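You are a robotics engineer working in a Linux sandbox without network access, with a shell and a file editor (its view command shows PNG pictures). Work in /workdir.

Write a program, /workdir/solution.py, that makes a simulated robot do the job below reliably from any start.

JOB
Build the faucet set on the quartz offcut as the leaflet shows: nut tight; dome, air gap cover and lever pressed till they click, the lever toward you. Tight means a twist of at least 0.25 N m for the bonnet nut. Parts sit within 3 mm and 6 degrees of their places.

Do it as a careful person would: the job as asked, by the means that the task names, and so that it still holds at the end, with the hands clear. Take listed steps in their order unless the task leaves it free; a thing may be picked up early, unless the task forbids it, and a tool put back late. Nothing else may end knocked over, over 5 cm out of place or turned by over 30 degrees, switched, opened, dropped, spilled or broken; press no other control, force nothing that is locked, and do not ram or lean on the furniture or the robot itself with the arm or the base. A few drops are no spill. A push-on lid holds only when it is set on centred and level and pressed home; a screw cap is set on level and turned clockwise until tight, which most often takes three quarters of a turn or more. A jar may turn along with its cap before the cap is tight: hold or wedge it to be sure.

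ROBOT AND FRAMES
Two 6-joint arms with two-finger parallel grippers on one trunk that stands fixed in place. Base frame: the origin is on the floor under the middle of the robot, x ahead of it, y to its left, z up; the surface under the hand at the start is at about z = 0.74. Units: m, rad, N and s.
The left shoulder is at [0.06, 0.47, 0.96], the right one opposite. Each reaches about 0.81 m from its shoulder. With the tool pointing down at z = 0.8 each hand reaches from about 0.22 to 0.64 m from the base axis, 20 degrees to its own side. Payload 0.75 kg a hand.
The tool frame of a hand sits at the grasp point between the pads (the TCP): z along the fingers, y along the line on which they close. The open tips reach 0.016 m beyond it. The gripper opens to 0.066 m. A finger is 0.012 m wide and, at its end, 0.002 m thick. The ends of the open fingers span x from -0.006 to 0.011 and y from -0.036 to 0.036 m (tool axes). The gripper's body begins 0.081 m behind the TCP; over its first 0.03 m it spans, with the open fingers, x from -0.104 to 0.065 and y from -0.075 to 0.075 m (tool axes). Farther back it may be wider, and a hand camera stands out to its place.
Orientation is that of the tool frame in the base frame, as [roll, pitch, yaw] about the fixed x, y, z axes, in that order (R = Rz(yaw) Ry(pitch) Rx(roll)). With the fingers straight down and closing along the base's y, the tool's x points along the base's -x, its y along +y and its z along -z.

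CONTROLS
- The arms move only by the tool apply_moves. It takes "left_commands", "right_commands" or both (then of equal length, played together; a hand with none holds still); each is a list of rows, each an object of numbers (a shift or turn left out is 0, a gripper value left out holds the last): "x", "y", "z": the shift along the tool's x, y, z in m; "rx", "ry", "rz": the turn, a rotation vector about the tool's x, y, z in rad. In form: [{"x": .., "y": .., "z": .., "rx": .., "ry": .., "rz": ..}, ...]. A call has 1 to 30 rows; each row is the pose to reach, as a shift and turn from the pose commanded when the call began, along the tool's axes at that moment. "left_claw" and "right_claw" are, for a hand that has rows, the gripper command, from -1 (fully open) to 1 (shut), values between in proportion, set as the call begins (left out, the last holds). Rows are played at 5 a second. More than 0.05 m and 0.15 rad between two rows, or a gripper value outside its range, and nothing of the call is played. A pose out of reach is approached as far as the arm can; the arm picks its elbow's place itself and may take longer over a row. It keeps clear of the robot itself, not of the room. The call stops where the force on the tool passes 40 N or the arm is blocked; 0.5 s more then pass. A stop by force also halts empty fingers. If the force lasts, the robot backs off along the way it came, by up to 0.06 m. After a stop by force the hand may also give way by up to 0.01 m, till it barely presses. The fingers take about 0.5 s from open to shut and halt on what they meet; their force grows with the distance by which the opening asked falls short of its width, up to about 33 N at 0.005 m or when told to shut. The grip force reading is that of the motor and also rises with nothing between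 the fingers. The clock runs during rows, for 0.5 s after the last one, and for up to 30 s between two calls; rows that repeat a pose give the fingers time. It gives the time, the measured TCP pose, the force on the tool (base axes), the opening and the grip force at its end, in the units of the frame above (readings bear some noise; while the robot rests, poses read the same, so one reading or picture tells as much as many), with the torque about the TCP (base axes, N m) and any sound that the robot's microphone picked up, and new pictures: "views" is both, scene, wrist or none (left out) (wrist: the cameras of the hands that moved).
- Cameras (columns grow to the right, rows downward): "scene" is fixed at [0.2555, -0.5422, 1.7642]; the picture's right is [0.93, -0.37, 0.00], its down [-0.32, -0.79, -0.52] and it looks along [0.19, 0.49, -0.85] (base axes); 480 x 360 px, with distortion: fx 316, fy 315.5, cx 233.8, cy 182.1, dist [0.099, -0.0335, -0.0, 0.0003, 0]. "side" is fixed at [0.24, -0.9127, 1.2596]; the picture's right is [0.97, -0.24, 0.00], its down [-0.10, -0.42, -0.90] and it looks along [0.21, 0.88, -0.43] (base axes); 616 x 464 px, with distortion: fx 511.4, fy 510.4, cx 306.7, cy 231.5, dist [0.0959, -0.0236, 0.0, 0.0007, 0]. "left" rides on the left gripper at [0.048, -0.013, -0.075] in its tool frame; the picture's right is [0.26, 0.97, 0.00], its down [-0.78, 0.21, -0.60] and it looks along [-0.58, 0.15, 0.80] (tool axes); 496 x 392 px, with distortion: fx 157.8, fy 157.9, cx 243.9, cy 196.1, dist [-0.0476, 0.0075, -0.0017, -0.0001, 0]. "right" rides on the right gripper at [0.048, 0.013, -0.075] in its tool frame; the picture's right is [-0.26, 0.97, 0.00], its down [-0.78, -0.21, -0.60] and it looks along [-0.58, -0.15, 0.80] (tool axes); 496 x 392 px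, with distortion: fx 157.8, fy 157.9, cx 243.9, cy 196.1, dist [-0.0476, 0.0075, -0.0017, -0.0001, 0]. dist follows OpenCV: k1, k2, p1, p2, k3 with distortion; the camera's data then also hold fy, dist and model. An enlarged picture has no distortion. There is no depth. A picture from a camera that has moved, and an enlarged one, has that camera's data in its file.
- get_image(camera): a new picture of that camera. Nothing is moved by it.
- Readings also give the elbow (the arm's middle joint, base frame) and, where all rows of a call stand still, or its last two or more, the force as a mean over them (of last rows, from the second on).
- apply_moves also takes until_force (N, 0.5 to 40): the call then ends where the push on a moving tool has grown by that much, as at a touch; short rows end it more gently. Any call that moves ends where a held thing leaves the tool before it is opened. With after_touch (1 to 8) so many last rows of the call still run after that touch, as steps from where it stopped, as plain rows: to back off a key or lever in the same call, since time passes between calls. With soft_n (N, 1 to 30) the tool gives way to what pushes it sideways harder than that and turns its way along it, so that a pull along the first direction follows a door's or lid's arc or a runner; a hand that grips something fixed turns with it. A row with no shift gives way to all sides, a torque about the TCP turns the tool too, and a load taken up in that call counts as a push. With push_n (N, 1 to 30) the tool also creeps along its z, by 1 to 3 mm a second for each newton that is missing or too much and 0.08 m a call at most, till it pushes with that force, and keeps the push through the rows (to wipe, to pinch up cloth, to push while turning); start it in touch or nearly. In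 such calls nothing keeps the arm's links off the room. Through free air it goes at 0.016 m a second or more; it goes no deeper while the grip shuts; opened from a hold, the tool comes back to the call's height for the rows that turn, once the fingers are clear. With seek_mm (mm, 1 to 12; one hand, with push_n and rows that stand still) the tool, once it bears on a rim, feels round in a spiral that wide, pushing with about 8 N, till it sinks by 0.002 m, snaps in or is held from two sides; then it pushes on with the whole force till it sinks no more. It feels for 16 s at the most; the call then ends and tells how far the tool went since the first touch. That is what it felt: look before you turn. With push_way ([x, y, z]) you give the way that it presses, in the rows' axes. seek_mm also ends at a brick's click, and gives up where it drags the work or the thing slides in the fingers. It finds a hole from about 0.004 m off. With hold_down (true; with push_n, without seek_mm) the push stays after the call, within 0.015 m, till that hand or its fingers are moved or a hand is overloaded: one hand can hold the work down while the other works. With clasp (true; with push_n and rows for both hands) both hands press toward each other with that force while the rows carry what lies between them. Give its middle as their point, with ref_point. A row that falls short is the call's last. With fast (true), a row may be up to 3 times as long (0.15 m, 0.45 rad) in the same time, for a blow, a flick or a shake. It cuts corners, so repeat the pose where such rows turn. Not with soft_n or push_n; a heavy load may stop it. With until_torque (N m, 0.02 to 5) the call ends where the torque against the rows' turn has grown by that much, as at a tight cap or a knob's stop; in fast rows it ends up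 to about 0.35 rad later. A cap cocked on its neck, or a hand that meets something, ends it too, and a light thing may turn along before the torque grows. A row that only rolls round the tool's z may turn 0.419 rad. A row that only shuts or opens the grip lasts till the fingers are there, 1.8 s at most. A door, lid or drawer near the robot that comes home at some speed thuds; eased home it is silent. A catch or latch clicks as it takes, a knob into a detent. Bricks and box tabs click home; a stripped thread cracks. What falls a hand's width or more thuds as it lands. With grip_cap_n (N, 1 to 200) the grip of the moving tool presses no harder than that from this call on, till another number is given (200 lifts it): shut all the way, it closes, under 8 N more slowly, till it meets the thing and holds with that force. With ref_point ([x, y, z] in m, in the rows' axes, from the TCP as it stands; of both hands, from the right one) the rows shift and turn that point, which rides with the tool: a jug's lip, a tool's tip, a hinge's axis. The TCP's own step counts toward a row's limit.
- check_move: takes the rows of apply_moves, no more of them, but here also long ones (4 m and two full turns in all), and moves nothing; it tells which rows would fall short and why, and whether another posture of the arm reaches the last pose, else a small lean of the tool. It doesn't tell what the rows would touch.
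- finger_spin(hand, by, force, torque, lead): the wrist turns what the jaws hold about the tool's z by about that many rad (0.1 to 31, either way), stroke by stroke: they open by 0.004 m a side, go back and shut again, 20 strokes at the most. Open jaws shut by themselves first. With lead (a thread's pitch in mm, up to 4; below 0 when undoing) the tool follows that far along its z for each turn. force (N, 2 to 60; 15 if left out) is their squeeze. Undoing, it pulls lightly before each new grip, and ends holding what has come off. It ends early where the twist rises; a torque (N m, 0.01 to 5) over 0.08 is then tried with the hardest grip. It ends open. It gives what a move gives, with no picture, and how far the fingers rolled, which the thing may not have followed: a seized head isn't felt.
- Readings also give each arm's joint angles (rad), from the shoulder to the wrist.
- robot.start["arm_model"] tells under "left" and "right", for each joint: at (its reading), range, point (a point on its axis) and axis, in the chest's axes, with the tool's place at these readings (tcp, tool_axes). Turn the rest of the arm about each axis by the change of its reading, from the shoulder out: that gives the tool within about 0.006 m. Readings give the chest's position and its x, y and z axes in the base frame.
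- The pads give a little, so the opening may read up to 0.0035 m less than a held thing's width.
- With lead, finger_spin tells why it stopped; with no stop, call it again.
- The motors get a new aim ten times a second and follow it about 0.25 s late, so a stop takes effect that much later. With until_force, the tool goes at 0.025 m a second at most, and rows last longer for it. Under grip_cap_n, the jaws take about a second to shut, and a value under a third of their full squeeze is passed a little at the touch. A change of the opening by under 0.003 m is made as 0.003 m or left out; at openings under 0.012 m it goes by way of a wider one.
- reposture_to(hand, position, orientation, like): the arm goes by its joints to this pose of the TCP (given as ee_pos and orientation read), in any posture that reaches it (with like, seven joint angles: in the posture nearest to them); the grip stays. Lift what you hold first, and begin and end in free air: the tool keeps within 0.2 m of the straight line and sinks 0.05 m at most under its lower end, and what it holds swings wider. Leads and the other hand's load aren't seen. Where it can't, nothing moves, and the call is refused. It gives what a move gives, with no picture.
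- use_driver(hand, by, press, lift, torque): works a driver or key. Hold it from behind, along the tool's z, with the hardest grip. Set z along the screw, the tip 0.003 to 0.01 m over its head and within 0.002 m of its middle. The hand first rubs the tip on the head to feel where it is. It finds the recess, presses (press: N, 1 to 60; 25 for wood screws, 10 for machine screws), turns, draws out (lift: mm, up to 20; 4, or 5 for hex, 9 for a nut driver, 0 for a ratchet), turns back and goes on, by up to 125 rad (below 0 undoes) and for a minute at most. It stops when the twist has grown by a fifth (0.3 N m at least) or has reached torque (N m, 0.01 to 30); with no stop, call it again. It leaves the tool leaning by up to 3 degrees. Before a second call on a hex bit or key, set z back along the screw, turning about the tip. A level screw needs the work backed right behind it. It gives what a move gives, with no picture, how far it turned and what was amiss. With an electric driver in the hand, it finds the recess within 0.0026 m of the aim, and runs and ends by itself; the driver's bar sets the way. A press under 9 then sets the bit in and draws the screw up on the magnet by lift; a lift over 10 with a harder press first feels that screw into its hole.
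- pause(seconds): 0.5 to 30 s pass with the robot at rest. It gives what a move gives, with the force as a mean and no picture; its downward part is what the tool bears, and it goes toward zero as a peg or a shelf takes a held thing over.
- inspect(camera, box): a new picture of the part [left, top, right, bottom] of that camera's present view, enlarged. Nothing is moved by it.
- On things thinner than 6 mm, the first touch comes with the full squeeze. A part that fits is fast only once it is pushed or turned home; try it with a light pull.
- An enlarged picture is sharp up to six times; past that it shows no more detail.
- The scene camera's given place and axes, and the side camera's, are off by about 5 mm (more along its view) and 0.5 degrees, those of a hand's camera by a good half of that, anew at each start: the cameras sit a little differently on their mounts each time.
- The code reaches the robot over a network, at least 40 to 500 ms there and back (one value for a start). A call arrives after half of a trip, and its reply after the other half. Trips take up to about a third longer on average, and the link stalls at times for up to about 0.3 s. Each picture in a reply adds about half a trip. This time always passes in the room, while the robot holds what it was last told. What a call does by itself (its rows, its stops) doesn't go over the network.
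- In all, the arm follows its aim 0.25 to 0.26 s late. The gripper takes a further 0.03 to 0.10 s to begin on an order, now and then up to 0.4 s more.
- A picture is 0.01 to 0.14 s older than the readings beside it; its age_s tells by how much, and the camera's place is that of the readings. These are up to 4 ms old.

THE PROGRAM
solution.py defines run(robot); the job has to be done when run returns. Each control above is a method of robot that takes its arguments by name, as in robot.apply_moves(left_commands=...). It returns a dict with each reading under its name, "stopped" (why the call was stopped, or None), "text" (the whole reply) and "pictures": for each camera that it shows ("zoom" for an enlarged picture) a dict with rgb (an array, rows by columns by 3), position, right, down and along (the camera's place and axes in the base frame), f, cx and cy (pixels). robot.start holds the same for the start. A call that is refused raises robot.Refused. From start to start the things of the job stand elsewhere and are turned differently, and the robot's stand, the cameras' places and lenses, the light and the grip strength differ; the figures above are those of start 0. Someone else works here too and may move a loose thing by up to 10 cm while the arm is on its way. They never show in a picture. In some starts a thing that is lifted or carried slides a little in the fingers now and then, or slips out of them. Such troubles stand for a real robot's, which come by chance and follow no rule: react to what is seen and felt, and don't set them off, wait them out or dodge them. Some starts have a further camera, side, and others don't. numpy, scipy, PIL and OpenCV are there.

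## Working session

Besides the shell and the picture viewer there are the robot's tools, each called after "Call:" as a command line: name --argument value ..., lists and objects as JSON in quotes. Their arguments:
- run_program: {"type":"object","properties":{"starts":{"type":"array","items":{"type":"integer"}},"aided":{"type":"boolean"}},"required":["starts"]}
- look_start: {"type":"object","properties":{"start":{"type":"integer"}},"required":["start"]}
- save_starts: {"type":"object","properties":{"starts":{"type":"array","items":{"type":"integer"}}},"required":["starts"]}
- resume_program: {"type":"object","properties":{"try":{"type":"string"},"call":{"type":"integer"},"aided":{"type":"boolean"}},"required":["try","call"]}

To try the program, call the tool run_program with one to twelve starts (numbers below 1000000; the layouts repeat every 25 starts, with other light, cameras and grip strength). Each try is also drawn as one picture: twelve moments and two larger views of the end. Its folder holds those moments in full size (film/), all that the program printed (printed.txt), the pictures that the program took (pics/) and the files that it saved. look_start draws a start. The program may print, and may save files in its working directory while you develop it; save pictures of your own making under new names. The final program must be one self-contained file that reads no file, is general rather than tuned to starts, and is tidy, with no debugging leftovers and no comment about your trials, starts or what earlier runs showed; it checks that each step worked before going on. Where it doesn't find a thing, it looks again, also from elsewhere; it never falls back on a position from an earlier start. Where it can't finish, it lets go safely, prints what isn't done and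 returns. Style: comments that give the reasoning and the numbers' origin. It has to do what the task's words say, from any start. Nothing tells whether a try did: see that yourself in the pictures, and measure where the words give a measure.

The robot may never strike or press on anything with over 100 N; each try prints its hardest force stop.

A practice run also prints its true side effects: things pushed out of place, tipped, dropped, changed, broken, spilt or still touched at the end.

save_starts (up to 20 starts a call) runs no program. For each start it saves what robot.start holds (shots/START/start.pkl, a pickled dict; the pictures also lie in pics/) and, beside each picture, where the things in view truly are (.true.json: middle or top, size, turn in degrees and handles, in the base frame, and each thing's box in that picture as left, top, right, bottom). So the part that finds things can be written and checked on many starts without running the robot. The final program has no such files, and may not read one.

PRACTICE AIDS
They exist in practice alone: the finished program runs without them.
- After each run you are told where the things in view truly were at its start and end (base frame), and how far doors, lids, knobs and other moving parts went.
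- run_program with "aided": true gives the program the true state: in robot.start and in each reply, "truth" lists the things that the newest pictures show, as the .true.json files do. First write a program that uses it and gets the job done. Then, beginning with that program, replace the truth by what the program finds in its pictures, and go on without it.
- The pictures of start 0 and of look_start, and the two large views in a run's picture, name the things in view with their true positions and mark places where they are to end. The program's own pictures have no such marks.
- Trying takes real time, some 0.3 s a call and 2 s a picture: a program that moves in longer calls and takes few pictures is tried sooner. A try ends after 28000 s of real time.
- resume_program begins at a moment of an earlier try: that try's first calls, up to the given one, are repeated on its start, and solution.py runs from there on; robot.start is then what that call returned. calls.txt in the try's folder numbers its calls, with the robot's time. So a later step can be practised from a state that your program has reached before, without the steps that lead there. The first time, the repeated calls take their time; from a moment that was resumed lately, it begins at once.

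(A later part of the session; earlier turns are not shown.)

Call:
run_program --starts '[251,253,254,256,260,261,263,266,269,272,274]'

```text
start 251: the program ran to its end; ended at 1765 s after 899 calls; force stops 0; side effects: none; picture: runs/027_start251/film.png
truly, at the start (base frame, m): base ring middle [0.5, 0.1, 0.764], turned -90.0 degrees; bearing ring middle [0.5, 0.185, 0.762], turned -90.0 degrees; swivel spout middle [0.647, 0.219, 0.778], turned 154.0 degrees; bearing ring middle [0.5, 0.27, 0.762], turned -90.0 degrees; faucet cartridge middle [0.439, -0.181, 0.788], turned 9.0 degrees; soap pump middle [0.618, -0.388, 0.762], turned 37.0 degrees; bonnet nut middle [0.45, -0.379, 0.764], turned -164.0 degrees; dome cover middle [0.419, -0.462, 0.757], turned -103.0 degrees; faucet lever middle [0.63, -0.317, 0.77], turned 76.0 degrees; air gap cover middle [0.698, -0.498, 0.778], turned 113.0 degrees; quartz offcut middle [0.575, -0.115, 0.817], turned -90.0 degrees
truly, at the end (base frame, m): base ring middle [0.573, -0.116, 0.812], turned -134.0 degrees; bearing ring middle [0.573, -0.116, 0.819], turned 46.0 degrees; swivel spout middle [0.489, -0.116, 0.862], turned -90.0 degrees; bearing ring middle [0.572, -0.117, 0.872], turned -33.0 degrees; faucet cartridge middle [0.571, -0.116, 0.895], turned -92.0 degrees; soap pump middle [0.545, -0.211, 0.822], turned -90.0 degrees; bonnet nut middle [0.573, -0.116, 0.887], turned -83.0 degrees; dome cover middle [0.573, -0.116, 0.906], turned 132.0 degrees; faucet lever middle [0.533, -0.116, 0.932], turned -91.0 degrees; air gap cover middle [0.572, -0.021, 0.836], turned 78.0 degrees; polishing cloth middle [0.549, 0.425, 0.766], its own corners [[0.607, 0.501, 0.744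], [0.565, 0.405, 0.742], [0.454, 0.499, 0.744], [0.65, 0.377, 0.751]], 21% lying open; purple t-shirt middle [0.537, -0.708, 0.784], its own corners (two of the hem, then the upper outer ends) [[0.545, -0.802, 0.743], [0.519, -0.698, 0.742], [0.666, -0.789, 0.752], [0.478, -0.777, 0.741]], the middle of its top edge [0.569, -0.598, 0.745], 12% lying open
The faucet set is built.

start 253: the program ran to its end; ended at 2028 s after 894 calls; force stops 0; side effects: none; picture: runs/027_start253/film.png
truly, at the start (base frame, m): base ring middle [0.45, 0.2, 0.764], turned -90.0 degrees; bearing ring middle [0.45, 0.285, 0.762], turned -90.0 degrees; swivel spout middle [0.684, 0.267, 0.771], turned -114.0 degrees; bearing ring middle [0.45, 0.37, 0.762], turned -90.0 degrees; faucet cartridge middle [0.411, -0.157, 0.788], turned -70.0 degrees; soap pump middle [0.651, -0.448, 0.758], turned 80.0 degrees; bonnet nut middle [0.364, -0.259, 0.761], turned 76.0 degrees; dome cover middle [0.413, -0.366, 0.759], turned -157.0 degrees; faucet lever middle [0.638, -0.238, 0.772], turned 40.0 degrees; air gap cover middle [0.544, -0.425, 0.778], turned 95.0 degrees; quartz offcut middle [0.525, -0.015, 0.817], turned -90.0 degrees; faucet kit board middle [0.535, -0.015, 0.769], turned -90.0 degrees
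truly, at the end (base frame, m): base ring middle [0.523, -0.016, 0.812], turned -137.0 degrees; bearing ring middle [0.522, -0.016, 0.872], turned -33.0 degrees; swivel spout middle [0.439, -0.017, 0.862], turned -89.0 degrees; bearing ring middle [0.524, -0.016, 0.819], turned -154.0 degrees; faucet cartridge middle [0.521, -0.016, 0.895], turned -88.0 degrees; soap pump middle [0.496, -0.112, 0.822], turned -88.0 degrees; bonnet nut middle [0.523, -0.016, 0.887], turned -61.0 degrees; dome cover middle [0.523, -0.016, 0.906], turned -47.0 degrees; faucet lever middle [0.484, -0.017, 0.932], turned -88.0 degrees; air gap cover middle [0.523, 0.079, 0.836], turned -40.0 degrees; purple t-shirt middle [0.488, -0.608, 0.783], its own corners (two of the hem, then the upper outer ends) [[0.495, -0.702, 0.743], [0.469, -0.598, 0.742], [0.617, -0.688, 0.752], [0.428, -0.677, 0.741]], the middle of its top edge [0.519, -0.498, 0.745], 12% lying open; polishing cloth middle [0.499, 0.525, 0.766], its own corners [[0.557, 0.601, 0.744], [0.515, 0.505, 0.742], [0.404, 0.599, 0.744], [0.6, 0.477, 0.751]], 21% lying open
The faucet set is built.

start 254: the program ran to its end; ended at 1734 s after 908 calls; force stops 1, the hardest at 44 N; side effects: none; picture: runs/027_start254/film.png
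truly, at the start (base frame, m): base ring middle [0.45, 0.2, 0.764], turned -90.0 degrees; bearing ring middle [0.45, 0.285, 0.762], turned -90.0 degrees; swivel spout middle [0.595, 0.283, 0.795], turned 180.0 degrees; bearing ring middle [0.45, 0.37, 0.762], turned -90.0 degrees; faucet cartridge middle [0.295, -0.268, 0.756], turned -84.0 degrees; soap pump middle [0.666, -0.304, 0.757], turned 128.0 degrees; bonnet nut middle [0.42, -0.141, 0.764], turned 98.0 degrees; dome cover middle [0.469, -0.428, 0.759], turned -52.0 degrees; faucet lever middle [0.605, -0.23, 0.775], turned -90.0 degrees; air gap cover middle [0.64, -0.369, 0.778], turned 12.0 degrees; purple t-shirt middle [0.487, -0.608, 0.784], its own corners (two of the hem, then the upper outer ends) [[0.495, -0.702, 0.743], [0.469, -0.598, 0.742], [0.616, -0.689, 0.752], [0.428, -0.677, 0.741]], the middle of its top edge [0.519, -0.498, 0.745], 12% lying open; quartz offcut middle [0.525, -0.015, 0.817], turned -90.0 degrees; faucet kit board middle [0.535, -0.015, 0.769], turned -90.0 degrees
truly, at the end (base frame, m): base ring middle [0.524, -0.015, 0.812], turned -30.0 degrees; bearing ring middle [0.524, -0.015, 0.819], turned -158.0 degrees; swivel spout middle [0.44, -0.015, 0.862], turned -90.0 degrees; bearing ring middle [0.523, -0.016, 0.872], turned 177.0 degrees; faucet cartridge middle [0.522, -0.016, 0.895], turned -90.0 degrees; soap pump middle [0.496, -0.109, 0.822], turned -92.0 degrees; bonnet nut middle [0.524, -0.016, 0.887], turned 161.0 degrees; dome cover middle [0.524, -0.016, 0.906], turned 46.0 degrees; faucet lever middle [0.484, -0.016, 0.932], turned -90.0 degrees; air gap cover middle [0.524, 0.079, 0.836], turned 136.0 degrees; purple t-shirt middle [0.487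, -0.608, 0.784], its own corners (two of the hem, then the upper outer ends) [[0.495, -0.702, 0.743], [0.469, -0.598, 0.742], [0.616, -0.689, 0.752], [0.428, -0.677, 0.741]], the middle of its top edge [0.519, -0.498, 0.745], 12% lying open; polishing cloth middle [0.499, 0.525, 0.766], its own corners [[0.557, 0.601, 0.744], [0.515, 0.505, 0.742], [0.404, 0.599, 0.744], [0.6, 0.477, 0.751]], 21% lying open
The faucet set is built.

start 256: the program ran to its end; ended at 2228 s after 1260 calls; force stops 1, the hardest at 40 N; side effects: none; picture: runs/027_start256/film.png
truly, at the start (base frame, m): base ring middle [0.45, 0.25, 0.764], turned -90.0 degrees; bearing ring middle [0.45, 0.335, 0.762], turned -90.0 degrees; swivel spout middle [0.595, 0.333, 0.795], turned 180.0 degrees; bearing ring middle [0.45, 0.42, 0.762], turned -90.0 degrees; faucet cartridge middle [0.277, -0.177, 0.759], turned 102.0 degrees; soap pump middle [0.649, -0.378, 0.761], turned 156.0 degrees; bonnet nut middle [0.416, -0.108, 0.764], turned 61.0 degrees; dome cover middle [0.477, -0.327, 0.759], turned 87.0 degrees; faucet lever middle [0.605, -0.179, 0.77], turned 93.0 degrees; air gap cover middle [0.561, -0.355, 0.778], turned 8.0 degrees; quartz offcut middle [0.525, 0.035, 0.817], turned -90.0 degrees; faucet kit board middle [0.535, 0.035, 0.769], turned -90.0 degrees
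truly, at the end (base frame, m): base ring middle [0.524, 0.036, 0.812], turned -153.0 degrees; bearing ring middle [0.523, 0.035, 0.872], turned -80.0 degrees; swivel spout middle [0.44, 0.036, 0.862], turned -90.0 degrees; bearing ring middle [0.524, 0.036, 0.819], turned 8.0 degrees; faucet cartridge middle [0.522, 0.035, 0.895], turned -92.0 degrees; soap pump middle [0.496, -0.061, 0.822], turned -87.0 degrees; bonnet nut middle [0.524, 0.035, 0.887], turned 48.0 degrees; dome cover middle [0.524, 0.035, 0.906], turned 172.0 degrees; faucet lever middle [0.485, 0.035, 0.932], turned -90.0 degrees; air gap cover middle [0.524, 0.13, 0.836], turned -171.0 degrees; purple t-shirt middle [0.486, -0.555, 0.778], its own corners (two of the hem, then the upper outer ends) [[0.495, -0.652, 0.743], [0.469, -0.548, 0.742], [0.619, -0.634, 0.753], [0.428, -0.627, 0.741]], the middle of its top edge [0.519, -0.447, 0.743], 12% lying open; polishing cloth middle [0.499, 0.575, 0.766], its own corners [[0.557, 0.651, 0.744], [0.515, 0.555, 0.742], [0.404, 0.649, 0.744], [0.6, 0.527, 0.751]], 21% lying open
The faucet set is built.

start 260: the program ran to its end; ended at 1590 s after 800 calls; force stops 0; side effects: none; picture: runs/027_start260/film.png
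truly, at the start (base frame, m): base ring middle [0.45, 0.2, 0.764], turned -90.0 degrees; bearing ring middle [0.45, 0.285, 0.762], turned -90.0 degrees; swivel spout middle [0.652, 0.267, 0.778], turned -3.0 degrees; bearing ring middle [0.45, 0.37, 0.762], turned -90.0 degrees; faucet cartridge middle [0.399, -0.128, 0.788], turned -146.0 degrees; soap pump middle [0.507, -0.32, 0.762], turned -138.0 degrees; bonnet nut middle [0.368, -0.279, 0.762], turned -86.0 degrees; dome cover middle [0.398, -0.446, 0.759], turned 50.0 degrees; faucet lever middle [0.605, -0.23, 0.775], turned -90.0 degrees; air gap cover middle [0.602, -0.492, 0.763], turned 179.0 degrees; quartz offcut middle [0.525, -0.015, 0.817], turned -90.0 degrees; faucet kit board middle [0.535, -0.015, 0.769], turned -90.0 degrees
truly, at the end (base frame, m): base ring middle [0.524, -0.016, 0.812], turned -59.0 degrees; bearing ring middle [0.524, -0.016, 0.819], turned 149.0 degrees; swivel spout middle [0.44, -0.016, 0.862], turned -90.0 degrees; bearing ring middle [0.523, -0.017, 0.872], turned 150.0 degrees; faucet cartridge middle [0.522, -0.016, 0.895], turned -90.0 degrees; soap pump middle [0.496, -0.111, 0.822], turned -91.0 degrees; bonnet nut middle [0.523, -0.016, 0.887], turned 111.0 degrees; dome cover middle [0.523, -0.016, 0.906], turned -177.0 degrees; faucet lever middle [0.484, -0.017, 0.932], turned -90.0 degrees; air gap cover middle [0.523, 0.079, 0.836], turned -133.0 degrees; purple t-shirt middle [0.487, -0.608, 0.784], its own corners (two of the hem, then the upper outer ends) [[0.495, -0.702, 0.743], [0.469, -0.598, 0.742], [0.616, -0.689, 0.752], [0.428, -0.677, 0.741]], the middle of its top edge [0.519, -0.498, 0.745], 12% lying open; polishing cloth middle [0.499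, 0.525, 0.766], its own corners [[0.557, 0.601, 0.744], [0.515, 0.505, 0.742], [0.404, 0.599, 0.744], [0.6, 0.477, 0.751]], 21% lying open
The faucet set is built.

start 261: the program ran to its end; ended at 1387 s after 751 calls; force stops 0; side effects: none; picture: runs/027_start261/film.png
truly, at the start (base frame, m): base ring middle [0.45, 0.1, 0.764], turned -90.0 degrees; bearing ring middle [0.45, 0.185, 0.762], turned -90.0 degrees; swivel spout middle [0.611, 0.188, 0.778], turned 52.0 degrees; bearing ring middle [0.45, 0.27, 0.762], turned -90.0 degrees; faucet cartridge middle [0.407, -0.154, 0.788], turned 0.0 degrees; soap pump middle [0.69, -0.549, 0.757], turned 158.0 degrees; bonnet nut middle [0.368, -0.401, 0.762], turned 92.0 degrees; dome cover middle [0.448, -0.438, 0.759], turned -108.0 degrees; faucet lever middle [0.644, -0.236, 0.77], turned -16.0 degrees; air gap cover middle [0.65, -0.475, 0.778], turned -61.0 degrees; quartz offcut middle [0.525, -0.115, 0.817], turned -90.0 degrees; faucet kit board middle [0.535, -0.115, 0.769], turned -90.0 degrees
truly, at the end (base frame, m): base ring middle [0.525, -0.114, 0.812], turned -134.0 degrees; bearing ring middle [0.525, -0.115, 0.819], turned 105.0 degrees; swivel spout middle [0.44, -0.114, 0.862], turned -90.0 degrees; bearing ring middle [0.523, -0.114, 0.872], turned 157.0 degrees; faucet cartridge middle [0.522, -0.114, 0.895], turned -91.0 degrees; soap pump middle [0.496, -0.21, 0.822], turned -89.0 degrees; bonnet nut middle [0.524, -0.114, 0.887], turned -107.0 degrees; dome cover middle [0.524, -0.114, 0.906], turned 8.0 degrees; faucet lever middle [0.485, -0.114, 0.932], turned -91.0 degrees; air gap cover middle [0.524, -0.019, 0.836], turned -2.0 degrees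; polishing cloth middle [0.499, 0.425, 0.766], its own corners [[0.557, 0.501, 0.744], [0.515, 0.405, 0.742], [0.404, 0.499, 0.744], [0.6, 0.377, 0.751]], 21% lying open; purple t-shirt middle [0.487, -0.708, 0.784], its own corners (two of the hem, then the upper outer ends) [[0.495, -0.802, 0.743], [0.469, -0.698, 0.742], [0.616, -0.789, 0.752], [0.428, -0.777, 0.741]], the middle of its top edge [0.519, -0.598, 0.745], 12% lying open
The faucet set is built.

start 263: the program ran to its end; ended at 2370 s after 1079 calls; force stops 0; side effects: none; picture: runs/027_start263/film.png
truly, at the start (base frame, m): base ring middle [0.45, 0.2, 0.764], turned -90.0 degrees; bearing ring middle [0.45, 0.285, 0.762], turned -90.0 degrees; swivel spout middle [0.688, 0.231, 0.784], turned -79.0 degrees; bearing ring middle [0.45, 0.37, 0.762], turned -90.0 degrees; faucet cartridge middle [0.389, -0.07, 0.788], turned -13.0 degrees; soap pump middle [0.585, -0.447, 0.755], turned -109.0 degrees; bonnet nut middle [0.384, -0.16, 0.764], turned -159.0 degrees; dome cover middle [0.436, -0.362, 0.759], turned -173.0 degrees; faucet lever middle [0.568, -0.267, 0.77], turned 5.0 degrees; air gap cover middle [0.737, -0.292, 0.762], turned 90.0 degrees; quartz offcut middle [0.525, -0.015, 0.817], turned -90.0 degrees; faucet kit board middle [0.535, -0.015, 0.769], turned -90.0 degrees
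truly, at the end (base frame, m): base ring middle [0.526, -0.017, 0.812], turned -167.0 degrees; bearing ring middle [0.526, -0.017, 0.819], turned 179.0 degrees; swivel spout middle [0.442, -0.017, 0.862], turned -90.0 degrees; bearing ring middle [0.525, -0.017, 0.872], turned 13.0 degrees; faucet cartridge middle [0.524, -0.017, 0.895], turned -90.0 degrees; soap pump middle [0.585, -0.448, 0.755], turned -109.0 degrees; bonnet nut middle [0.526, -0.017, 0.887], turned -94.0 degrees; dome cover middle [0.526, -0.017, 0.906], turned 137.0 degrees; faucet lever middle [0.487, -0.017, 0.932], turned -90.0 degrees; air gap cover middle [0.327, 0.065, 0.766], turned -75.0 degrees; polishing cloth middle [0.499, 0.525, 0.766], its own corners [[0.557, 0.601, 0.744], [0.515, 0.505, 0.742], [0.404, 0.599, 0.744], [0.6, 0.477, 0.751]], 21% lying open; purple t-shirt middle [0.487, -0.608, 0.784], its own corners (two of the hem, then the upper outer ends) [[0.495, -0.702, 0.743], [0.469, -0.598, 0.742], [0.616, -0.689, 0.752], [0.428, -0.677, 0.741]], the middle of its top edge [0.519, -0.498, 0.745], 12% lying open
Stopped: the air gap cover jams.
Not done: air gap cover, soap pump

start 266: the program ran to its end; ended at 1440 s after 726 calls; force stops 0; side effects: none; picture: runs/027_start266/film.png
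truly, at the start (base frame, m): base ring middle [0.45, 0.1, 0.764], turned -90.0 degrees; bearing ring middle [0.45, 0.185, 0.762], turned -90.0 degrees; swivel spout middle [0.65, 0.157, 0.778], turned 170.0 degrees; bearing ring middle [0.45, 0.27, 0.762], turned -90.0 degrees; faucet cartridge middle [0.381, -0.189, 0.788], turned 110.0 degrees; soap pump middle [0.626, -0.363, 0.764], turned -124.0 degrees; bonnet nut middle [0.482, -0.386, 0.764], turned -169.0 degrees; dome cover middle [0.404, -0.541, 0.759], turned -176.0 degrees; faucet lever middle [0.651, -0.256, 0.77], turned 10.0 degrees; air gap cover middle [0.622, -0.592, 0.763], turned -170.0 degrees; quartz offcut middle [0.525, -0.115, 0.817], turned -90.0 degrees; faucet kit board middle [0.535, -0.115, 0.769], turned -90.0 degrees
truly, at the end (base frame, m): base ring middle [0.525, -0.115, 0.812], turned -133.0 degrees; bearing ring middle [0.525, -0.115, 0.819], turned -146.0 degrees; swivel spout middle [0.441, -0.115, 0.862], turned -90.0 degrees; bearing ring middle [0.524, -0.115, 0.872], turned -167.0 degrees; faucet cartridge middle [0.523, -0.116, 0.895], turned -90.0 degrees; soap pump middle [0.497, -0.21, 0.822], turned -90.0 degrees; bonnet nut middle [0.525, -0.115, 0.887], turned 77.0 degrees; dome cover middle [0.525, -0.115, 0.906], turned 138.0 degrees; faucet lever middle [0.486, -0.116, 0.932], turned -90.0 degrees; air gap cover middle [0.525, -0.02, 0.836], turned -103.0 degrees; polishing cloth middle [0.499, 0.425, 0.766], its own corners [[0.557, 0.501, 0.744], [0.515, 0.405, 0.742], [0.404, 0.499, 0.744], [0.6, 0.377, 0.751]], 21% lying open; purple t-shirt middle [0.487, -0.708, 0.784], its own corners (two of the hem, then the upper outer ends) [[0.495, -0.802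, 0.743], [0.469, -0.698, 0.742], [0.616, -0.789, 0.752], [0.428, -0.777, 0.741]], the middle of its top edge [0.519, -0.598, 0.745], 12% lying open
The faucet set is built.

start 269: the program ran to its end; ended at 1761 s after 870 calls; force stops 0; side effects: none; picture: runs/027_start269/film.png
truly, at the start (base frame, m): base ring middle [0.45, 0.2, 0.764], turned -90.0 degrees; bearing ring middle [0.45, 0.285, 0.762], turned -90.0 degrees; swivel spout middle [0.557, 0.349, 0.773], turned 166.0 degrees; bearing ring middle [0.45, 0.37, 0.762], turned -90.0 degrees; faucet cartridge middle [0.387, -0.026, 0.788], turned 100.0 degrees; soap pump middle [0.59, -0.327, 0.762], turned -49.0 degrees; bonnet nut middle [0.392, -0.132, 0.764], turned 150.0 degrees; dome cover middle [0.361, -0.358, 0.755], turned -80.0 degrees; faucet lever middle [0.56, -0.217, 0.77], turned 99.0 degrees; air gap cover middle [0.542, -0.383, 0.778], turned 94.0 degrees; quartz offcut middle [0.525, -0.015, 0.817], turned -90.0 degrees; faucet kit board middle [0.535, -0.015, 0.769], turned -90.0 degrees
truly, at the end (base frame, m): base ring middle [0.523, -0.016, 0.812], turned -150.0 degrees; bearing ring middle [0.523, -0.016, 0.819], turned -150.0 degrees; swivel spout middle [0.439, -0.017, 0.862], turned -89.0 degrees; bearing ring middle [0.522, -0.016, 0.872], turned -168.0 degrees; faucet cartridge middle [0.521, -0.016, 0.895], turned -89.0 degrees; soap pump middle [0.495, -0.111, 0.822], turned -90.0 degrees; bonnet nut middle [0.523, -0.016, 0.887], turned 79.0 degrees; dome cover middle [0.523, -0.016, 0.906], turned 155.0 degrees; faucet lever middle [0.483, -0.017, 0.932], turned -89.0 degrees; air gap cover middle [0.521, 0.079, 0.836], turned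 17.0 degrees; purple t-shirt middle [0.487, -0.608, 0.784], its own corners (two of the hem, then the upper outer ends) [[0.495, -0.702, 0.743], [0.469, -0.598, 0.742], [0.616, -0.689, 0.752], [0.428, -0.677, 0.741]], the middle of its top edge [0.519, -0.498, 0.745], 12% lying open; polishing cloth middle [0.499, 0.525, 0.766], its own corners [[0.557, 0.601, 0.744], [0.515, 0.505, 0.742], [0.404, 0.599, 0.744], [0.6, 0.477, 0.751]], 21% lying open
The faucet set is built.

start 272: the program ran to its end; ended at 1745 s after 775 calls; force stops 0; side effects: none; picture: runs/027_start272/film.png
truly, at the start (base frame, m): base ring middle [0.45, 0.2, 0.764], turned -90.0 degrees; bearing ring middle [0.45, 0.285, 0.762], turned -90.0 degrees; swivel spout middle [0.626, 0.33, 0.773], turned 68.0 degrees; bearing ring middle [0.45, 0.37, 0.762], turned -90.0 degrees; faucet cartridge middle [0.312, -0.191, 0.759], turned 95.0 degrees; soap pump middle [0.729, -0.389, 0.75], turned 71.0 degrees; bonnet nut middle [0.367, -0.123, 0.762], turned -168.0 degrees; dome cover middle [0.441, -0.371, 0.759], turned 85.0 degrees; faucet lever middle [0.605, -0.23, 0.775], turned -90.0 degrees; air gap cover middle [0.609, -0.426, 0.778], turned 115.0 degrees; quartz offcut middle [0.525, -0.015, 0.817], turned -90.0 degrees; faucet kit board middle [0.535, -0.015, 0.769], turned -90.0 degrees
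truly, at the end (base frame, m): base ring middle [0.524, -0.017, 0.812], turned 14.0 degrees; bearing ring middle [0.524, -0.016, 0.819], turned 177.0 degrees; swivel spout middle [0.44, -0.017, 0.862], turned -89.0 degrees; bearing ring middle [0.524, -0.017, 0.872], turned 43.0 degrees; faucet cartridge middle [0.522, -0.016, 0.895], turned -90.0 degrees; soap pump middle [0.495, -0.113, 0.822], turned -87.0 degrees; bonnet nut middle [0.524, -0.016, 0.887], turned 46.0 degrees; dome cover middle [0.524, -0.016, 0.906], turned 48.0 degrees; faucet lever middle [0.484, -0.018, 0.932], turned -88.0 degrees; air gap cover middle [0.524, 0.079, 0.836], turned -134.0 degrees; polishing cloth middle [0.499, 0.525, 0.766], its own corners [[0.557, 0.601, 0.744], [0.515, 0.505, 0.742], [0.404, 0.599, 0.744], [0.6, 0.477, 0.751]], 21% lying open; purple t-shirt middle [0.487, -0.608, 0.784], its own corners (two of the hem, then the upper outer ends) [[0.495, -0.702, 0.743], [0.469, -0.598, 0.742], [0.616, -0.689, 0.752], [0.428, -0.677, 0.741]], the middle of its top edge [0.519, -0.498, 0.745], 12% lying open
The faucet set is built.

start 274: the program ran to its end; ended at 1603 s after 808 calls; force stops 1, the hardest at 41 N; side effects: none; picture: runs/027_start274/film.png
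truly, at the start (base frame, m): base ring middle [0.45, 0.1, 0.764], turned -90.0 degrees; bearing ring middle [0.45, 0.185, 0.762], turned -90.0 degrees; swivel spout middle [0.646, 0.228, 0.778], turned -163.0 degrees; bearing ring middle [0.45, 0.27, 0.762], turned -90.0 degrees; faucet cartridge middle [0.379, -0.278, 0.788], turned 26.0 degrees; soap pump middle [0.556, -0.513, 0.762], turned 98.0 degrees; bonnet nut middle [0.397, -0.093, 0.764], turned 73.0 degrees; dome cover middle [0.354, -0.452, 0.754], turned -92.0 degrees; faucet lever middle [0.607, -0.312, 0.77], turned 111.0 degrees; air gap cover middle [0.641, -0.499, 0.778], turned 167.0 degrees; quartz offcut middle [0.525, -0.115, 0.817], turned -90.0 degrees; faucet kit board middle [0.535, -0.115, 0.769], turned -90.0 degrees; polishing cloth middle [0.499, 0.425, 0.766], its own corners [[0.557, 0.501, 0.744], [0.515, 0.405, 0.742], [0.404, 0.499, 0.744], [0.6, 0.377, 0.751]], 21% lying open
truly, at the end (base frame, m): base ring middle [0.524, -0.116, 0.812], turned -152.0 degrees; bearing ring middle [0.525, -0.116, 0.819], turned -133.0 degrees; swivel spout middle [0.44, -0.115, 0.862], turned -90.0 degrees; bearing ring middle [0.524, -0.116, 0.872], turned -57.0 degrees; faucet cartridge middle [0.522, -0.116, 0.895], turned -90.0 degrees; soap pump middle [0.496, -0.212, 0.822], turned -87.0 degrees; bonnet nut middle [0.524, -0.115, 0.887], turned 156.0 degrees; dome cover middle [0.524, -0.115, 0.906], turned 138.0 degrees; faucet lever middle [0.485, -0.116, 0.932], turned -90.0 degrees; air gap cover middle [0.524, -0.02, 0.836], turned -132.0 degrees; polishing cloth middle [0.499, 0.425, 0.766], its own corners [[0.557, 0.501, 0.744], [0.515, 0.405, 0.742], [0.404, 0.499, 0.744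], [0.6, 0.377, 0.751]], 21% lying open; purple t-shirt middle [0.487, -0.708, 0.784], its own corners (two of the hem, then the upper outer ends) [[0.495, -0.802, 0.743], [0.469, -0.698, 0.742], [0.616, -0.789, 0.752], [0.428, -0.777, 0.741]], the middle of its top edge [0.519, -0.598, 0.745], 12% lying open
The faucet set is built.
```

```bash
cd /workdir; cp -r src old/src_027; for r in runs/027*; do echo "== $r"; grep -E "TROUBLE|wiggled" $r/notes.txt | cut -c1-150; done
```

```text
== runs/027_start251
[132] TROUBLE what=the lower bearing ring isn't where it was
[138] TROUBLE what=no grip brings the lower bearing ring to its seat
[213] TROUBLE what=stopped in row 8 (right hand): the held thing left the tool; the commanded pose is now the measured one
[300] TROUBLE what=the upper bearing ring isn't properly between the fingers
[610] wiggled stalls=1 before=110.46 after=102.12
[748] wiggled stalls=1 before=18.66 after=9.83
[809] wiggled stalls=1 before=11.32 after=5.50
== runs/027_start253
[206] wiggled stalls=1 before=38.44 after=27.58
[302] wiggled stalls=1 before=73.65 after=63.56
[560] TROUBLE what=the dome isn't where it was
== runs/027_start254
== runs/027_start256
[804] wiggled stalls=1 before=13.98 after=13.47
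[815] wiggled stalls=2 before=13.87 after=13.42
[826] wiggled stalls=3 before=14.17 after=13.39
[837] wiggled stalls=4 before=14.18 after=13.52
[848] wiggled stalls=5 before=14.08 after=13.47
[848] TROUBLE what=the soap pump jams
[874] wiggled stalls=1 before=14.21 after=13.44
[887] wiggled stalls=2 before=14.29 after=13.82
[898] wiggled stalls=3 before=14.36 after=13.57
[909] wiggled stalls=4 before=14.25 after=13.52
[920] wiggled stalls=5 before=14.23 after=13.64
[920] TROUBLE what=the soap pump jams
[999] wiggled stalls=1 before=13.52 after=13.30
[1010] wiggled stalls=2 before=13.59 after=5.95
[1036] TROUBLE what=the hand doesn't get to the soap pump
[1131] TROUBLE what=the hand doesn't get to the soap pump
== runs/027_start260
[170] wiggled stalls=1 before=75.46 after=75.68
[178] wiggled stalls=2 before=75.16 after=75.26
[188] wiggled stalls=3 before=75.56 after=55.66
[264] wiggled stalls=1 before=74.00 after=64.61
[704] wiggled stalls=1 before=38.27 after=36.33
== runs/027_start261
[330] wiggled stalls=1 before=72.66 after=64.45
[510] TROUBLE what=the dome isn't where it was
== runs/027_start263
[641] TROUBLE what=the air gap cover isn't where it was
[692] wiggled stalls=1 before=43.89 after=44.65
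[699] wiggled stalls=2 before=43.96 after=44.27
[705] wiggled stalls=3 before=43.95 after=43.93
[711] wiggled stalls=4 before=43.95 after=43.94
[717] wiggled stalls=5 before=43.86 after=44.12
[717] TROUBLE what=the air gap cover jams
[733] wiggled stalls=1 before=43.96 after=44.52
[739] wiggled stalls=2 before=43.92 after=44.40
[746] wiggled stalls=3 before=44.15 after=44.25
[752] wiggled stalls=4 before=44.00 after=43.87
[758] wiggled stalls=5 before=44.08 after=44.26
[758] TROUBLE what=the air gap cover jams
[799] wiggled stalls=1 before=37.25 after=37.67
[805] wiggled stalls=2 before=37.53 after=38.01
[813] wiggled stalls=3 before=37.76 after=38.08
[814] TROUBLE what=the air gap cover has shifted in the fingers
[832] wiggled stalls=1 before=38.34 after=39.00
[837] wiggled stalls=2 before=38.50 after=39.40
[845] wiggled stalls=3 before=38.96 after=39.27
[849] wiggled stalls=4 before=39.11 after=39.88
[856] wiggled stalls=5 before=39.28 after=39.94
[856] TROUBLE what=the air gap cover jams
[901] wiggled stalls=1 before=37.41 after=36.03
[908] wiggled stalls=2 before=37.18 after=35.23
[916] wiggled stalls=3 before=37.63 after=35.62
[921] wiggled stalls=4 before=37.83 after=36.25
[922] TROUBLE what=the air gap cover has shifted in the fingers
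[940] wiggled stalls=1 before=38.44 after=38.91
[944] wiggled stalls=2 before=38.39 after=38.88
[951] wiggled stalls=3 before=38.81 after=39.21
[957] wiggled stalls=4 before=39.26 after=38.46
[964] wiggled stalls=5 before=39.25 after=38.65
[964] TROUBLE what=the air gap cover jams
[1005] wiggled stalls=1 before=37.69 after=38.29
[1012] wiggled stalls=2 before=37.67 after=37.98
[1018] wiggled stalls=3 before=37.90 after=37.88
[1024] wiggled stalls=4 before=38.10 after=37.98
[1030] wiggled stalls=5 before=38.29 after=36.93
[1031] TROUBLE what=the air gap cover jams
[1046] wiggled stalls=1 before=39.07 after=39.75
[1050] wiggled stalls=2 before=39.39 after=40.21
[1055] wiggled stalls=3 before=41.42 after=41.31
[1061] wiggled stalls=4 before=41.45 after=41.60
[1067] wiggled stalls=5 before=41.40 after=41.51
[1067] TROUBLE what=the air gap cover jams
== runs/027_start266
[270] wiggled stalls=1 before=76.39 after=66.28
[557] wiggled stalls=1 before=120.97 after=113.33
== runs/027_start269
[624] wiggled stalls=1 before=121.16 after=121.22
[630] wiggled stalls=2 before=121.24 after=121.03
[641] wiggled stalls=3 before=121.18 after=113.35
[651] wiggled stalls=4 before=113.61 after=108.22
== runs/027_start272
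[205] wiggled stalls=1 before=73.60 after=67.65
== runs/027_start274
[151] TROUBLE what=the lower bearing ring has shifted in the fingers
[618] wiggled stalls=1 before=117.17 after=108.89
[682] wiggled stalls=1 before=35.05 after=22.45
```

View /workdir/runs/027_start263/film.png

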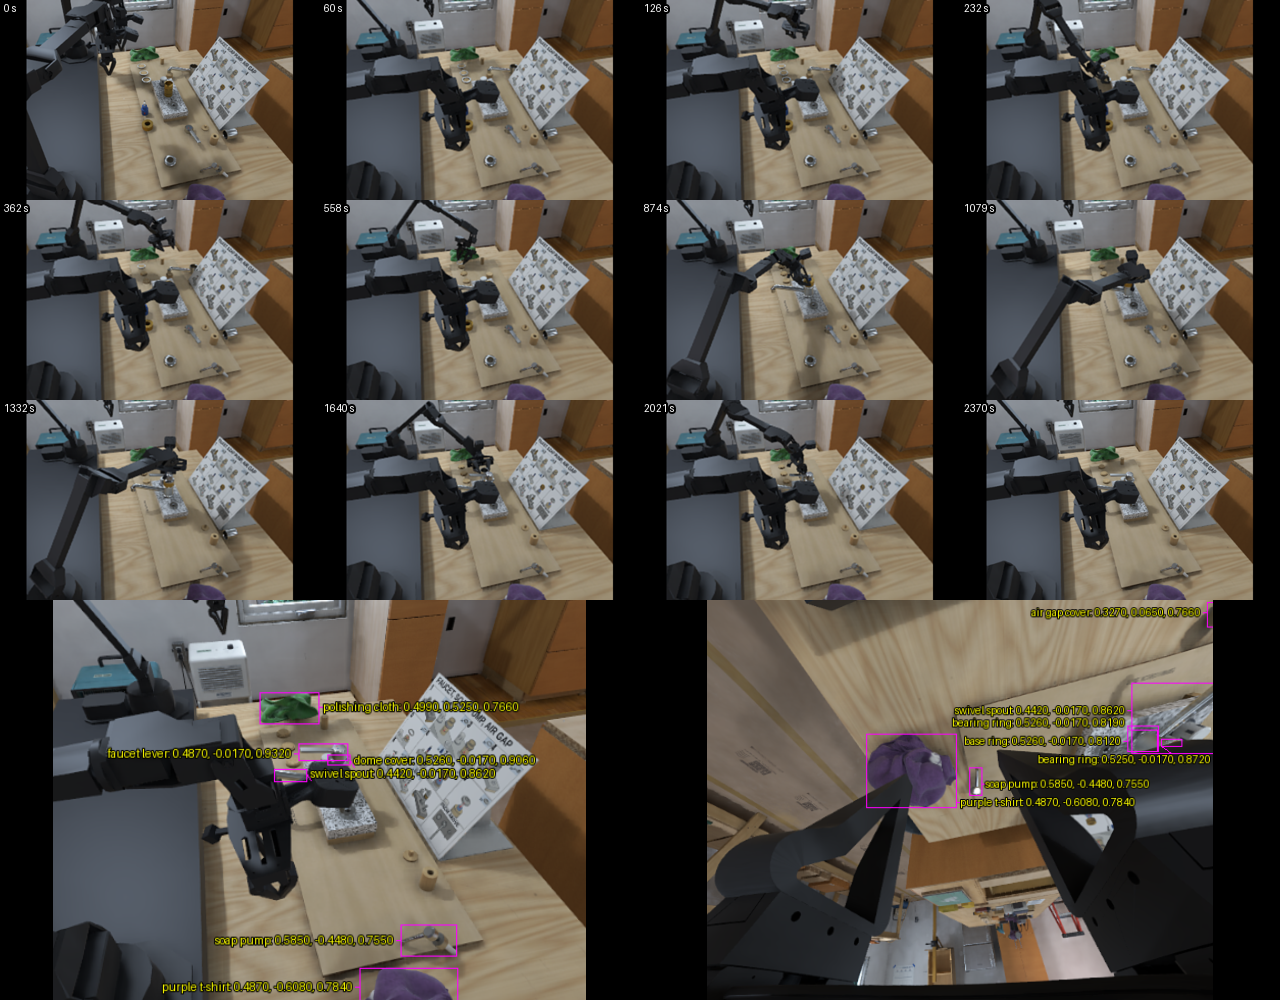

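```bash
cd /workdir; awk -F'[][]' '$2>=625 && $2<=815' runs/027_start263/notes.txt | cut -c1-230; cat sh.py; grep -n -A12 "^COVER" src/c_models.py
```

```text
[626] #211 held air gap cover ev=17.62 off=[  0.3   0.3  -0.7   9.6 -13.5  18.7] w=44.00
[628] put off=[-0.5  0.3 -0.9  5.6  1.8  0.8]
[630]    risky risk=0.81 aside=[True False] tight=[ 7.7 40. ]
[637]    found shape=COVER like=1.28 ev=7.39 next=[1.21 0.82 1.23 1.22] T=[-209.4   72.8  -48.1   87.8  -80.2]
[637] #212 identify missing=[]
[637] #213 identify missing=[]
[637]    plan legs=[(left  28 26 [-213.00 295.00] 163 0.50 0.10) (left  32 58 [0.00 95.00] -59 0.10 0.70)]
[639] #214 sight air gap cover ev=10.34 like=0.76 off=[  1.3   1.    5.6  34.9 -28.8  27.6]
[641] #215 sight air gap cover ev=10.05 like=0.59 off=[  0.5   0.4   1.  -18.2  -1.3  -6.6]
[641] TROUBLE what=the air gap cover isn't where it was
[645] #216 seat spout ev=10.43 slab=[-0.3 -1.6  0.4  1.4  1.7  0.5]
[647] #217 seat spout ev=10.58 slab=[ 0.2 -0.2  0.1  2.   1.4  2. ]
[647] #218 mounted spout ev=8.06 like=1.12 T=[ 1.8  0.1 11.4  0.9 -0.6 -2.9]
[647] #219 mounted spout ev=8.06 like=1.12 T=[ 1.8  0.1 11.4  0.9 -0.6 -2.9]
[647] swivel arm=left turn=2.93
[649] #220 sight spout ev=5.57 like=0.98 off=[  4.    0.5  10.3   0.9 -80.5  -1.8]
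[651] #221 sight spout ev=5.16 like=1.00 off=[ -0.8  -0.9  -0.  -14.2   7.3  -0.7]
[657] at grasp off=[-0.1  0.  -0.1  0.6  3.1  3.5]
[658] gripped width=20.70 wanted=20.00 force=11.80
[663] #222 seat spout ev=9.63 slab=[-0.2  0.6  0.2  0.6  1.7 -0.7]
[665] #223 seat spout ev=10.35 slab=[-1.1 -0.8  0.2  1.   1.6 -3.4]
[665] #224 mounted spout ev=8.80 like=1.14 T=[ 2.   0.2 11.5  0.7 -0.9  0.2]
[665] #225 mounted spout ev=8.80 like=1.14 T=[ 2.   0.2 11.5  0.7 -0.9  0.2]
[669]    found shape=COVER like=1.22 ev=10.18 next=[1.23 1.23 1.01] T=[-208.1   74.3  -48.4   89.   -79.1]
[669] #226 identify missing=[]
[669] #227 identify missing=[]
[669]    plan legs=[(left  4 90 [0.00 95.00] -75 2.40 1.40)]
[669]    plan legs=[(left  4 90 [0.00 95.00] -75 2.40 1.40)]
[671] #228 sight air gap cover ev=6.98 like=1.31 off=[-0.4 -0.3  0.9 -3.6 46.7 20.7]
[673] #229 sight air gap cover ev=7.80 like=1.18 off=[ -0.1  -0.2   0.4  11.4  17.1 -14.9]
[676] at grasp off=[-0.4  0.7 -1.3  1.6 -0.7  2.4]
[677] gripped width=42.70 wanted=45.00 force=31.00
[679] #230 held air gap cover ev=10.46 off=[ -0.6  -2.8  -4.7   4.6  70.  -15.6] w=42.70
[679]    plan legs=[(left  4 94 [0.00 95.00] -75 0.00 1.70)]
[681] #231 held air gap cover ev=6.17 off=[ 0.  -0.   0.3 -7.3 -8.   1.6] w=42.70
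[681] #232 seat air gap cover ev=2.35 slab=[ 1.5 -0.1  0.  -2.  -0.4 -1.3]
[683] settled off=[ 0.   0.7 -1.4  4.  -2.7  0.3]
[684] down z=42.00 off=[ 0.5  0.6  2.2 -8.9 -9.5  2.5] F=[-6.   4.7  4.7]
[685] down z=38.00 off=[  1.2   0.    6.3 -10.7 -10.2  -4.5] F=[-3.   3.8  6.5]
[686] #233 held air gap cover ev=5.00 off=[-0.2  0.1  0.2  1.5 -7.9 -0.1] w=42.70
[686] #234 seat air gap cover ev=1.42 slab=[ 0.1  0.4 -0.2 -1.4  0.3 -1. ]
[692] wiggled stalls=1 before=43.89 after=44.65
[693] #235 held air gap cover ev=4.68 off=[ 0.  -0.1  0.1 -0.6 -3.8  1.8] w=42.70
[693] #236 seat air gap cover ev=1.16 slab=[-0.1 -0.   0.  -2.2  1.4  1.4]
[699] wiggled stalls=2 before=43.96 after=44.27
[700] #237 held air gap cover ev=4.62 off=[  0.    0.2   0.7  -8.7 -12.9   2.8] w=42.70
[700] #238 seat air gap cover ev=0.83 slab=[ 0.3 -1.1  0.1 -2.  -2.1 -0.3]
[705] wiggled stalls=3 before=43.95 after=43.93
[706] #239 held air gap cover ev=4.80 off=[ -0.4  -0.1   0.1   3.2 -11.8   1.7] w=42.70
[706] #240 seat air gap cover ev=1.21 slab=[ 0.1  0.6  0.  -2.2 -0.2  1.1]
[711] wiggled stalls=4 before=43.95 after=43.94
[712] #241 held air gap cover ev=5.24 off=[ -0.4   0.1   0.6   0.4 -14.    0.3] w=42.70
[712] #242 seat air gap cover ev=1.11 slab=[-0.2 -0.3 -0.3 -0.6  1.5  0.1]
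[717] wiggled stalls=5 before=43.86 after=44.12
[717] TROUBLE what=the air gap cover jams
[720] #243 held air gap cover ev=9.39 off=[-0.4 -0.  -0.1  2.   3.7 -4.3] w=42.50
[720]    plan legs=[(left  90 90 [0.00 95.00] -75 0.00 2.00)]
[722] #244 held air gap cover ev=5.69 off=[ 0.1 -0.1 -0.1 -0.5 -4.1  3. ] w=42.50
[722] #245 seat air gap cover ev=1.90 slab=[ 0.1  0.1  0.2 -2.1  1.2  0.2]
[724] settled off=[-0.5  0.7 -1.5  3.4 -1.2  0. ]
[725] down z=42.00 off=[-0.2  0.5  2.1 -8.6 -7.3 -0.9] F=[-9.3  6.1  5.9]
[726] down z=38.00 off=[ 1.  -0.7  6.3 -4.1 -9.3 -3.9] F=[-7.9  5.   8.4]
[727] #246 held air gap cover ev=4.99 off=[ -0.3   0.2   0.7  -5.5 -12.1  -2. ] w=42.50
[727] #247 seat air gap cover ev=1.96 slab=[ 0.   0.6 -0.3 -0.2 -0.  -0.1]
[733] wiggled stalls=1 before=43.96 after=44.52
[734] #248 held air gap cover ev=4.52 off=[ 0.1 -0.  -0.2 -0.5  1.8  3.5] w=42.50
[734] #249 seat air gap cover ev=1.19 slab=[-0.2  0.  -0.  -1.9  0.9 -0.2]
[739] wiggled stalls=2 before=43.92 after=44.40
[740] #250 held air gap cover ev=4.84 off=[-0.1  0.1  0.4  0.8 -7.  -0.4] w=42.50
[740] #251 seat air gap cover ev=1.27 slab=[ 0.  -0.1  0.1 -2.  -0.6 -0.2]
[746] wiggled stalls=3 before=44.15 after=44.25
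[747] #252 held air gap cover ev=4.37 off=[-0.3 -0.1  0.2 -0.4 -9.4  0.2] w=42.50
[747] #253 seat air gap cover ev=1.24 slab=[-0.3  0.1 -0.  -1.4  0.4 -1.6]
[752] wiggled stalls=4 before=44.00 after=43.87
[753] #254 held air gap cover ev=4.03 off=[-0.5  0.   0.2  0.3 -7.8 -0. ] w=42.50
[753] #255 seat air gap cover ev=1.85 slab=[-0.1 -0.8 -0.2  0.9  0.3 -3.1]
[758] wiggled stalls=5 before=44.08 after=44.26
[758] TROUBLE what=the air gap cover jams
[761] #256 held air gap cover ev=9.24 off=[-0.2 -0.   0.1 -1.  -0.  -5.6] w=42.50
[763] #257 held air gap cover ev=5.78 off=[ 0.   0.1 -0.  -2.7  2.2 -3.4] w=42.50
[765] put off=[-0.   0.9  0.1 -1.  -0.3  0.7]
[769] #258 seat spout ev=9.89 slab=[-0.7  0.4  0.3 -2.3  2.2 -1.3]
[771] #259 seat spout ev=9.85 slab=[ 0.1 -0.5 -0.2 -1.2  0.7  3.6]
[771] #260 mounted spout ev=8.82 like=1.16 T=[ 2.4 -0.3 12.9 -0.1 -1.2  0.7]
[771] #261 mounted spout ev=8.82 like=1.16 T=[ 2.4 -0.3 12.9 -0.1 -1.2  0.7]
[775]    found shape=COVER like=1.38 ev=11.81 next=[0.95] T=[-204.3   76.8  -40.     5.1 -100.9]
[775] #262 identify missing=[]
[775] #263 identify missing=[]
[775]    plan legs=[(left  27 21 [0.00 95.00] -59 0.10 0.40)]
[777] #264 sight air gap cover ev=8.07 like=1.39 off=[ 0.5  2.4  0.9 22.8 -5.7 -7.1]
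[779] #265 sight air gap cover ev=8.17 like=1.27 off=[ 0.  -1.2 -1.  -6.   3.  77.1]
[781] at grasp off=[-0.5  0.7 -0.1  2.1  1.8  0. ]
[782] gripped width=43.30 wanted=45.00 force=31.20
[784] #266 held air gap cover ev=9.39 off=[-1.   0.   5.3  9.1 26.7 -0.6] w=43.30
[784]    plan legs=[(left  25 23 [0.00 95.00] -59 0.00 0.70)]
[786] #267 held air gap cover ev=9.31 off=[ 0.6 -0.3 -0.2  9.  34.7 -2.5] w=43.30
[786] #268 seat air gap cover ev=7.53 slab=[ 0.3  0.4  1.3 -3.8 -0.3  5.1]
[789] settled off=[ 0.5  0.5  0.3  0.1 -3.1 -0.6]
[790] down z=42.00 off=[-1.6  0.4 -3.9  3.9  8.4 -0.5] F=[-3.2  2.6  3.3]
[791] down z=38.00 off=[-0.5 -0.3  0.1  0.9 -0.5 -6.5] F=[ 3.3 -1.7  4.9]
[792] down z=34.00 off=[ 0.7 -0.9  3.9 -5.2 -6.  -2.6] F=[ 2.5 -2.6  9.2]
[793] #269 held air gap cover ev=9.45 off=[ 0.6 -0.1 -0.3  1.7 -1.6 -2.6] w=42.90
[793] #270 seat air gap cover ev=7.13 slab=[ 0.  -0.2  0.7 -3.1 -0.1 -1.4]
[794] down z=22.50 off=[  2.1  -1.9  14.7 -16.9 -15.8   4.2] F=[-5.5  3.8 15.6]
[795] #271 held air gap cover ev=8.98 off=[ 1.4 -0.2 -1.1  3.3 19.  -1.5] w=42.70
[795] #272 seat air gap cover ev=6.61 slab=[ 0.7 -0.2  0.8 -3.4  3.6  2.9]
[799] wiggled stalls=1 before=37.25 after=37.67
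[800] #273 held air gap cover ev=9.34 off=[ 1.  -0.2 -1.   3.7 30.1 -1. ] w=42.70
[800] #274 seat air gap cover ev=7.12 slab=[-0.6 -0.2  0.8 -4.4 -1.3 -1.3]
[805] wiggled stalls=2 before=37.53 after=38.01
[806] #275 held air gap cover ev=9.49 off=[ 1.4  0.1 -1.2  0.6 47.7  1.9] w=42.70
[806] #276 seat air gap cover ev=6.53 slab=[ 0.3  0.   0.8 -2.9  0.  -0.5]
[813] wiggled stalls=3 before=37.76 after=38.08
[814] #277 held air gap cover ev=7.75 off=[ 1.5 -0.2 -1.8  6.  53.1 -3. ] w=42.70
[814] #278 seat air gap cover ev=7.89 slab=[ 0.  -0.2  0.5 -3.4 -0.4  0.1]
[814] TROUBLE what=the air gap cover has shifted in the fingers
from dev import *
# usage: sh.py RUN scale nitems idx...
run,scale,n=sys.argv[1],float(sys.argv[2]),int(sys.argv[3]); L=logs(run,[int(a) for a in sys.argv[4:]])
pack([draw(p,p.items[:n],scale,p.tag) for p in L.values()],'v/a.png',2020)
29:COVER = Shape(Turned("chrome", [(0, 44), (20.1, 44), (20.1, 0), (22.5, 0, 1), (22.5, 46), (20.1, 52, 1), (0, 52)]),
30-              Turned("dark", [(0, 43), (19.5, 43), (19.5, 0, 1), (20, 0), (20, 44), (0, 44)]))
31-PUMP = Shape(Turned("white", [(0, 0), (3.1, 0), (5.6, 2.5), (5.6, 44.5), (0, 44.5)], step=FINE),
32-             Turned("chrome", [(0, 44.5), (12.9, 44.5, 1), (12.9, 59, 1), (5.1, 59, 0.7), (5.1, 75, 0.7),
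33-                               (12.9, 75, 1), (12.9, 88), (11.4, 89.5, 1), (0, 89.5)], step=FINE),
34-             rod("chrome", 3.5, (-12, 0, 84), (-60, 0, 82)), rod("chrome", 3.3, (-59, 0, 83), (-66, 0, 74)))
35-
36-# The slab with what is fixed to it: the faucet body, the air gap's stub and
37-# the soap flange. The origin is on the body's axis in the slab's top face.
38-SIDE, SLAB_X, SLAB_Y = 95, 60, 140
39-SLAB = Shape(block("quartz", (-SLAB_X, SLAB_X), (-SLAB_Y, SLAB_Y), (-30, 0), step=4 * MM),
40-             Turned("brass", [(0, 0), (21.1, 0, 1), (21.1, 17.9, 1), (21.1, 20.1, 1), (21.1, 46.9, 1), (21.1, 49.1, 1),
41-                              (21.1, 74.5), (19.6, 76, 0.7), (19, 76, 0.7), (17.8, 74.8, 0.5), (17.8, 51), (0, 51)]),
```

```bash
cd /workdir; awk -F'[][]' '$2>=595 && $2<=626' runs/027_start263/notes.txt | cut -c1-230; grep -n "COVER" runs/027_start263/notes.txt | head; timeout 200 python sh.py 027_start263 1.0 0 204 205 206 207 208 209 210 211 212 213 214 215 226 227 228 229 230 231 262 263 264
```

```text
[595] #201 sight lever ev=17.89 like=1.42 off=[ -0.4  -0.3  -0.3 -14.9   3.    5.6]
[597] at grasp off=[ 0.5  0.4 -0.1  0.3  1.8  0.1]
[599] press N=8 z=151.90 F=[-6.4 -4.3  4.8] w=15.80
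[600] press N=16 z=151.96 F=[ 2.7  3.4 13.5] w=16.10
[601]    -> stopped=None heard=snap
[601] press N=24 z=151.18 F=[-3.4 -1.7 17.9] w=16.50
[605] #202 seat lever ev=9.53 slab=[-1.1  0.2 -0.3 -2.8  0.4 -1.1]
[607] #203 seat lever ev=9.18 slab=[-0.2  1.1 -0.7 -0.8  1.7  4.6]
[607] #204 mounted lever ev=20.83 like=1.34 T=[  0.3  -0.1 107.1  -1.9   0.7   0.9]
[607] #205 mounted lever ev=20.83 like=1.34 T=[  0.3  -0.1 107.1  -1.9   0.7   0.9]
[607] CHECKPOINT done7 clock=1344.40 cpu=161.41 MB=320
[611]    found shape=COVER like=1.24 ev=14.87 next=[1.03] T=[ 216.4 -276.6  -44.2   87.2  -24. ]
[611] #206 identify missing=[]
[611] #207 identify missing=[]
[611]    plan legs=[(right makeshift 37 34 [-228.00 67.00] -60 2.50 1.40) (left  25 70 [0.00 95.00] -75 0.10 0.80)]
[613] #208 sight air gap cover ev=10.91 like=1.22 off=[ 1.4  0.5 -3.3 -5.6 31.1  7.3]
[615] #209 sight air gap cover ev=11.54 like=0.89 off=[  0.1  -0.7   2.3 -10.1  13.6   7.1]
[620] at grasp off=[ 0.3 -0.2 -0.8 -7.7 -3.  -0.7]
[621] gripped width=44.00 wanted=45.00 force=30.90
[623] #210 held air gap cover ev=13.24 off=[  1.    3.    0.1  88.6 -58.6 146.6] w=44.00
[623]    plan legs=[(right makeshift 33 33 [-230.00 73.00] -74 0.00 1.30) (left  20 70 [0.00 95.00] -90 0.40 0.80)]
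[623]    risky risk=0.22 aside=[True False] tight=[13.9  6.1]
[626] #211 held air gap cover ev=17.62 off=[  0.3   0.3  -0.7   9.6 -13.5  18.7] w=44.00
25:[70]    found shape=COVER like=0.97 ev=17.96 next=[0.80] T=[ 215.  -276.9  -43.3   86.8  -66.4]
401:[611]    found shape=COVER like=1.24 ev=14.87 next=[1.03] T=[ 216.4 -276.6  -44.2   87.2  -24. ]
415:[637]    found shape=COVER like=1.28 ev=7.39 next=[1.21 0.82 1.23 1.22] T=[-209.4   72.8  -48.1   87.8  -80.2]
435:[669]    found shape=COVER like=1.22 ev=10.18 next=[1.23 1.23 1.01] T=[-208.1   74.3  -48.4   89.   -79.1]
497:[775]    found shape=COVER like=1.38 ev=11.81 next=[0.95] T=[-204.3   76.8  -40.     5.1 -100.9]
564:[875]    found shape=COVER like=1.39 ev=11.30 next=[0.84] T=[-200.9   81.7  -39.8    4.7  -87.7]
632:[981]    found shape=COVER like=1.44 ev=12.03 next=[0.90 0.83] T=[-198.6   82.4  -38.4    4.7  155.6]
```

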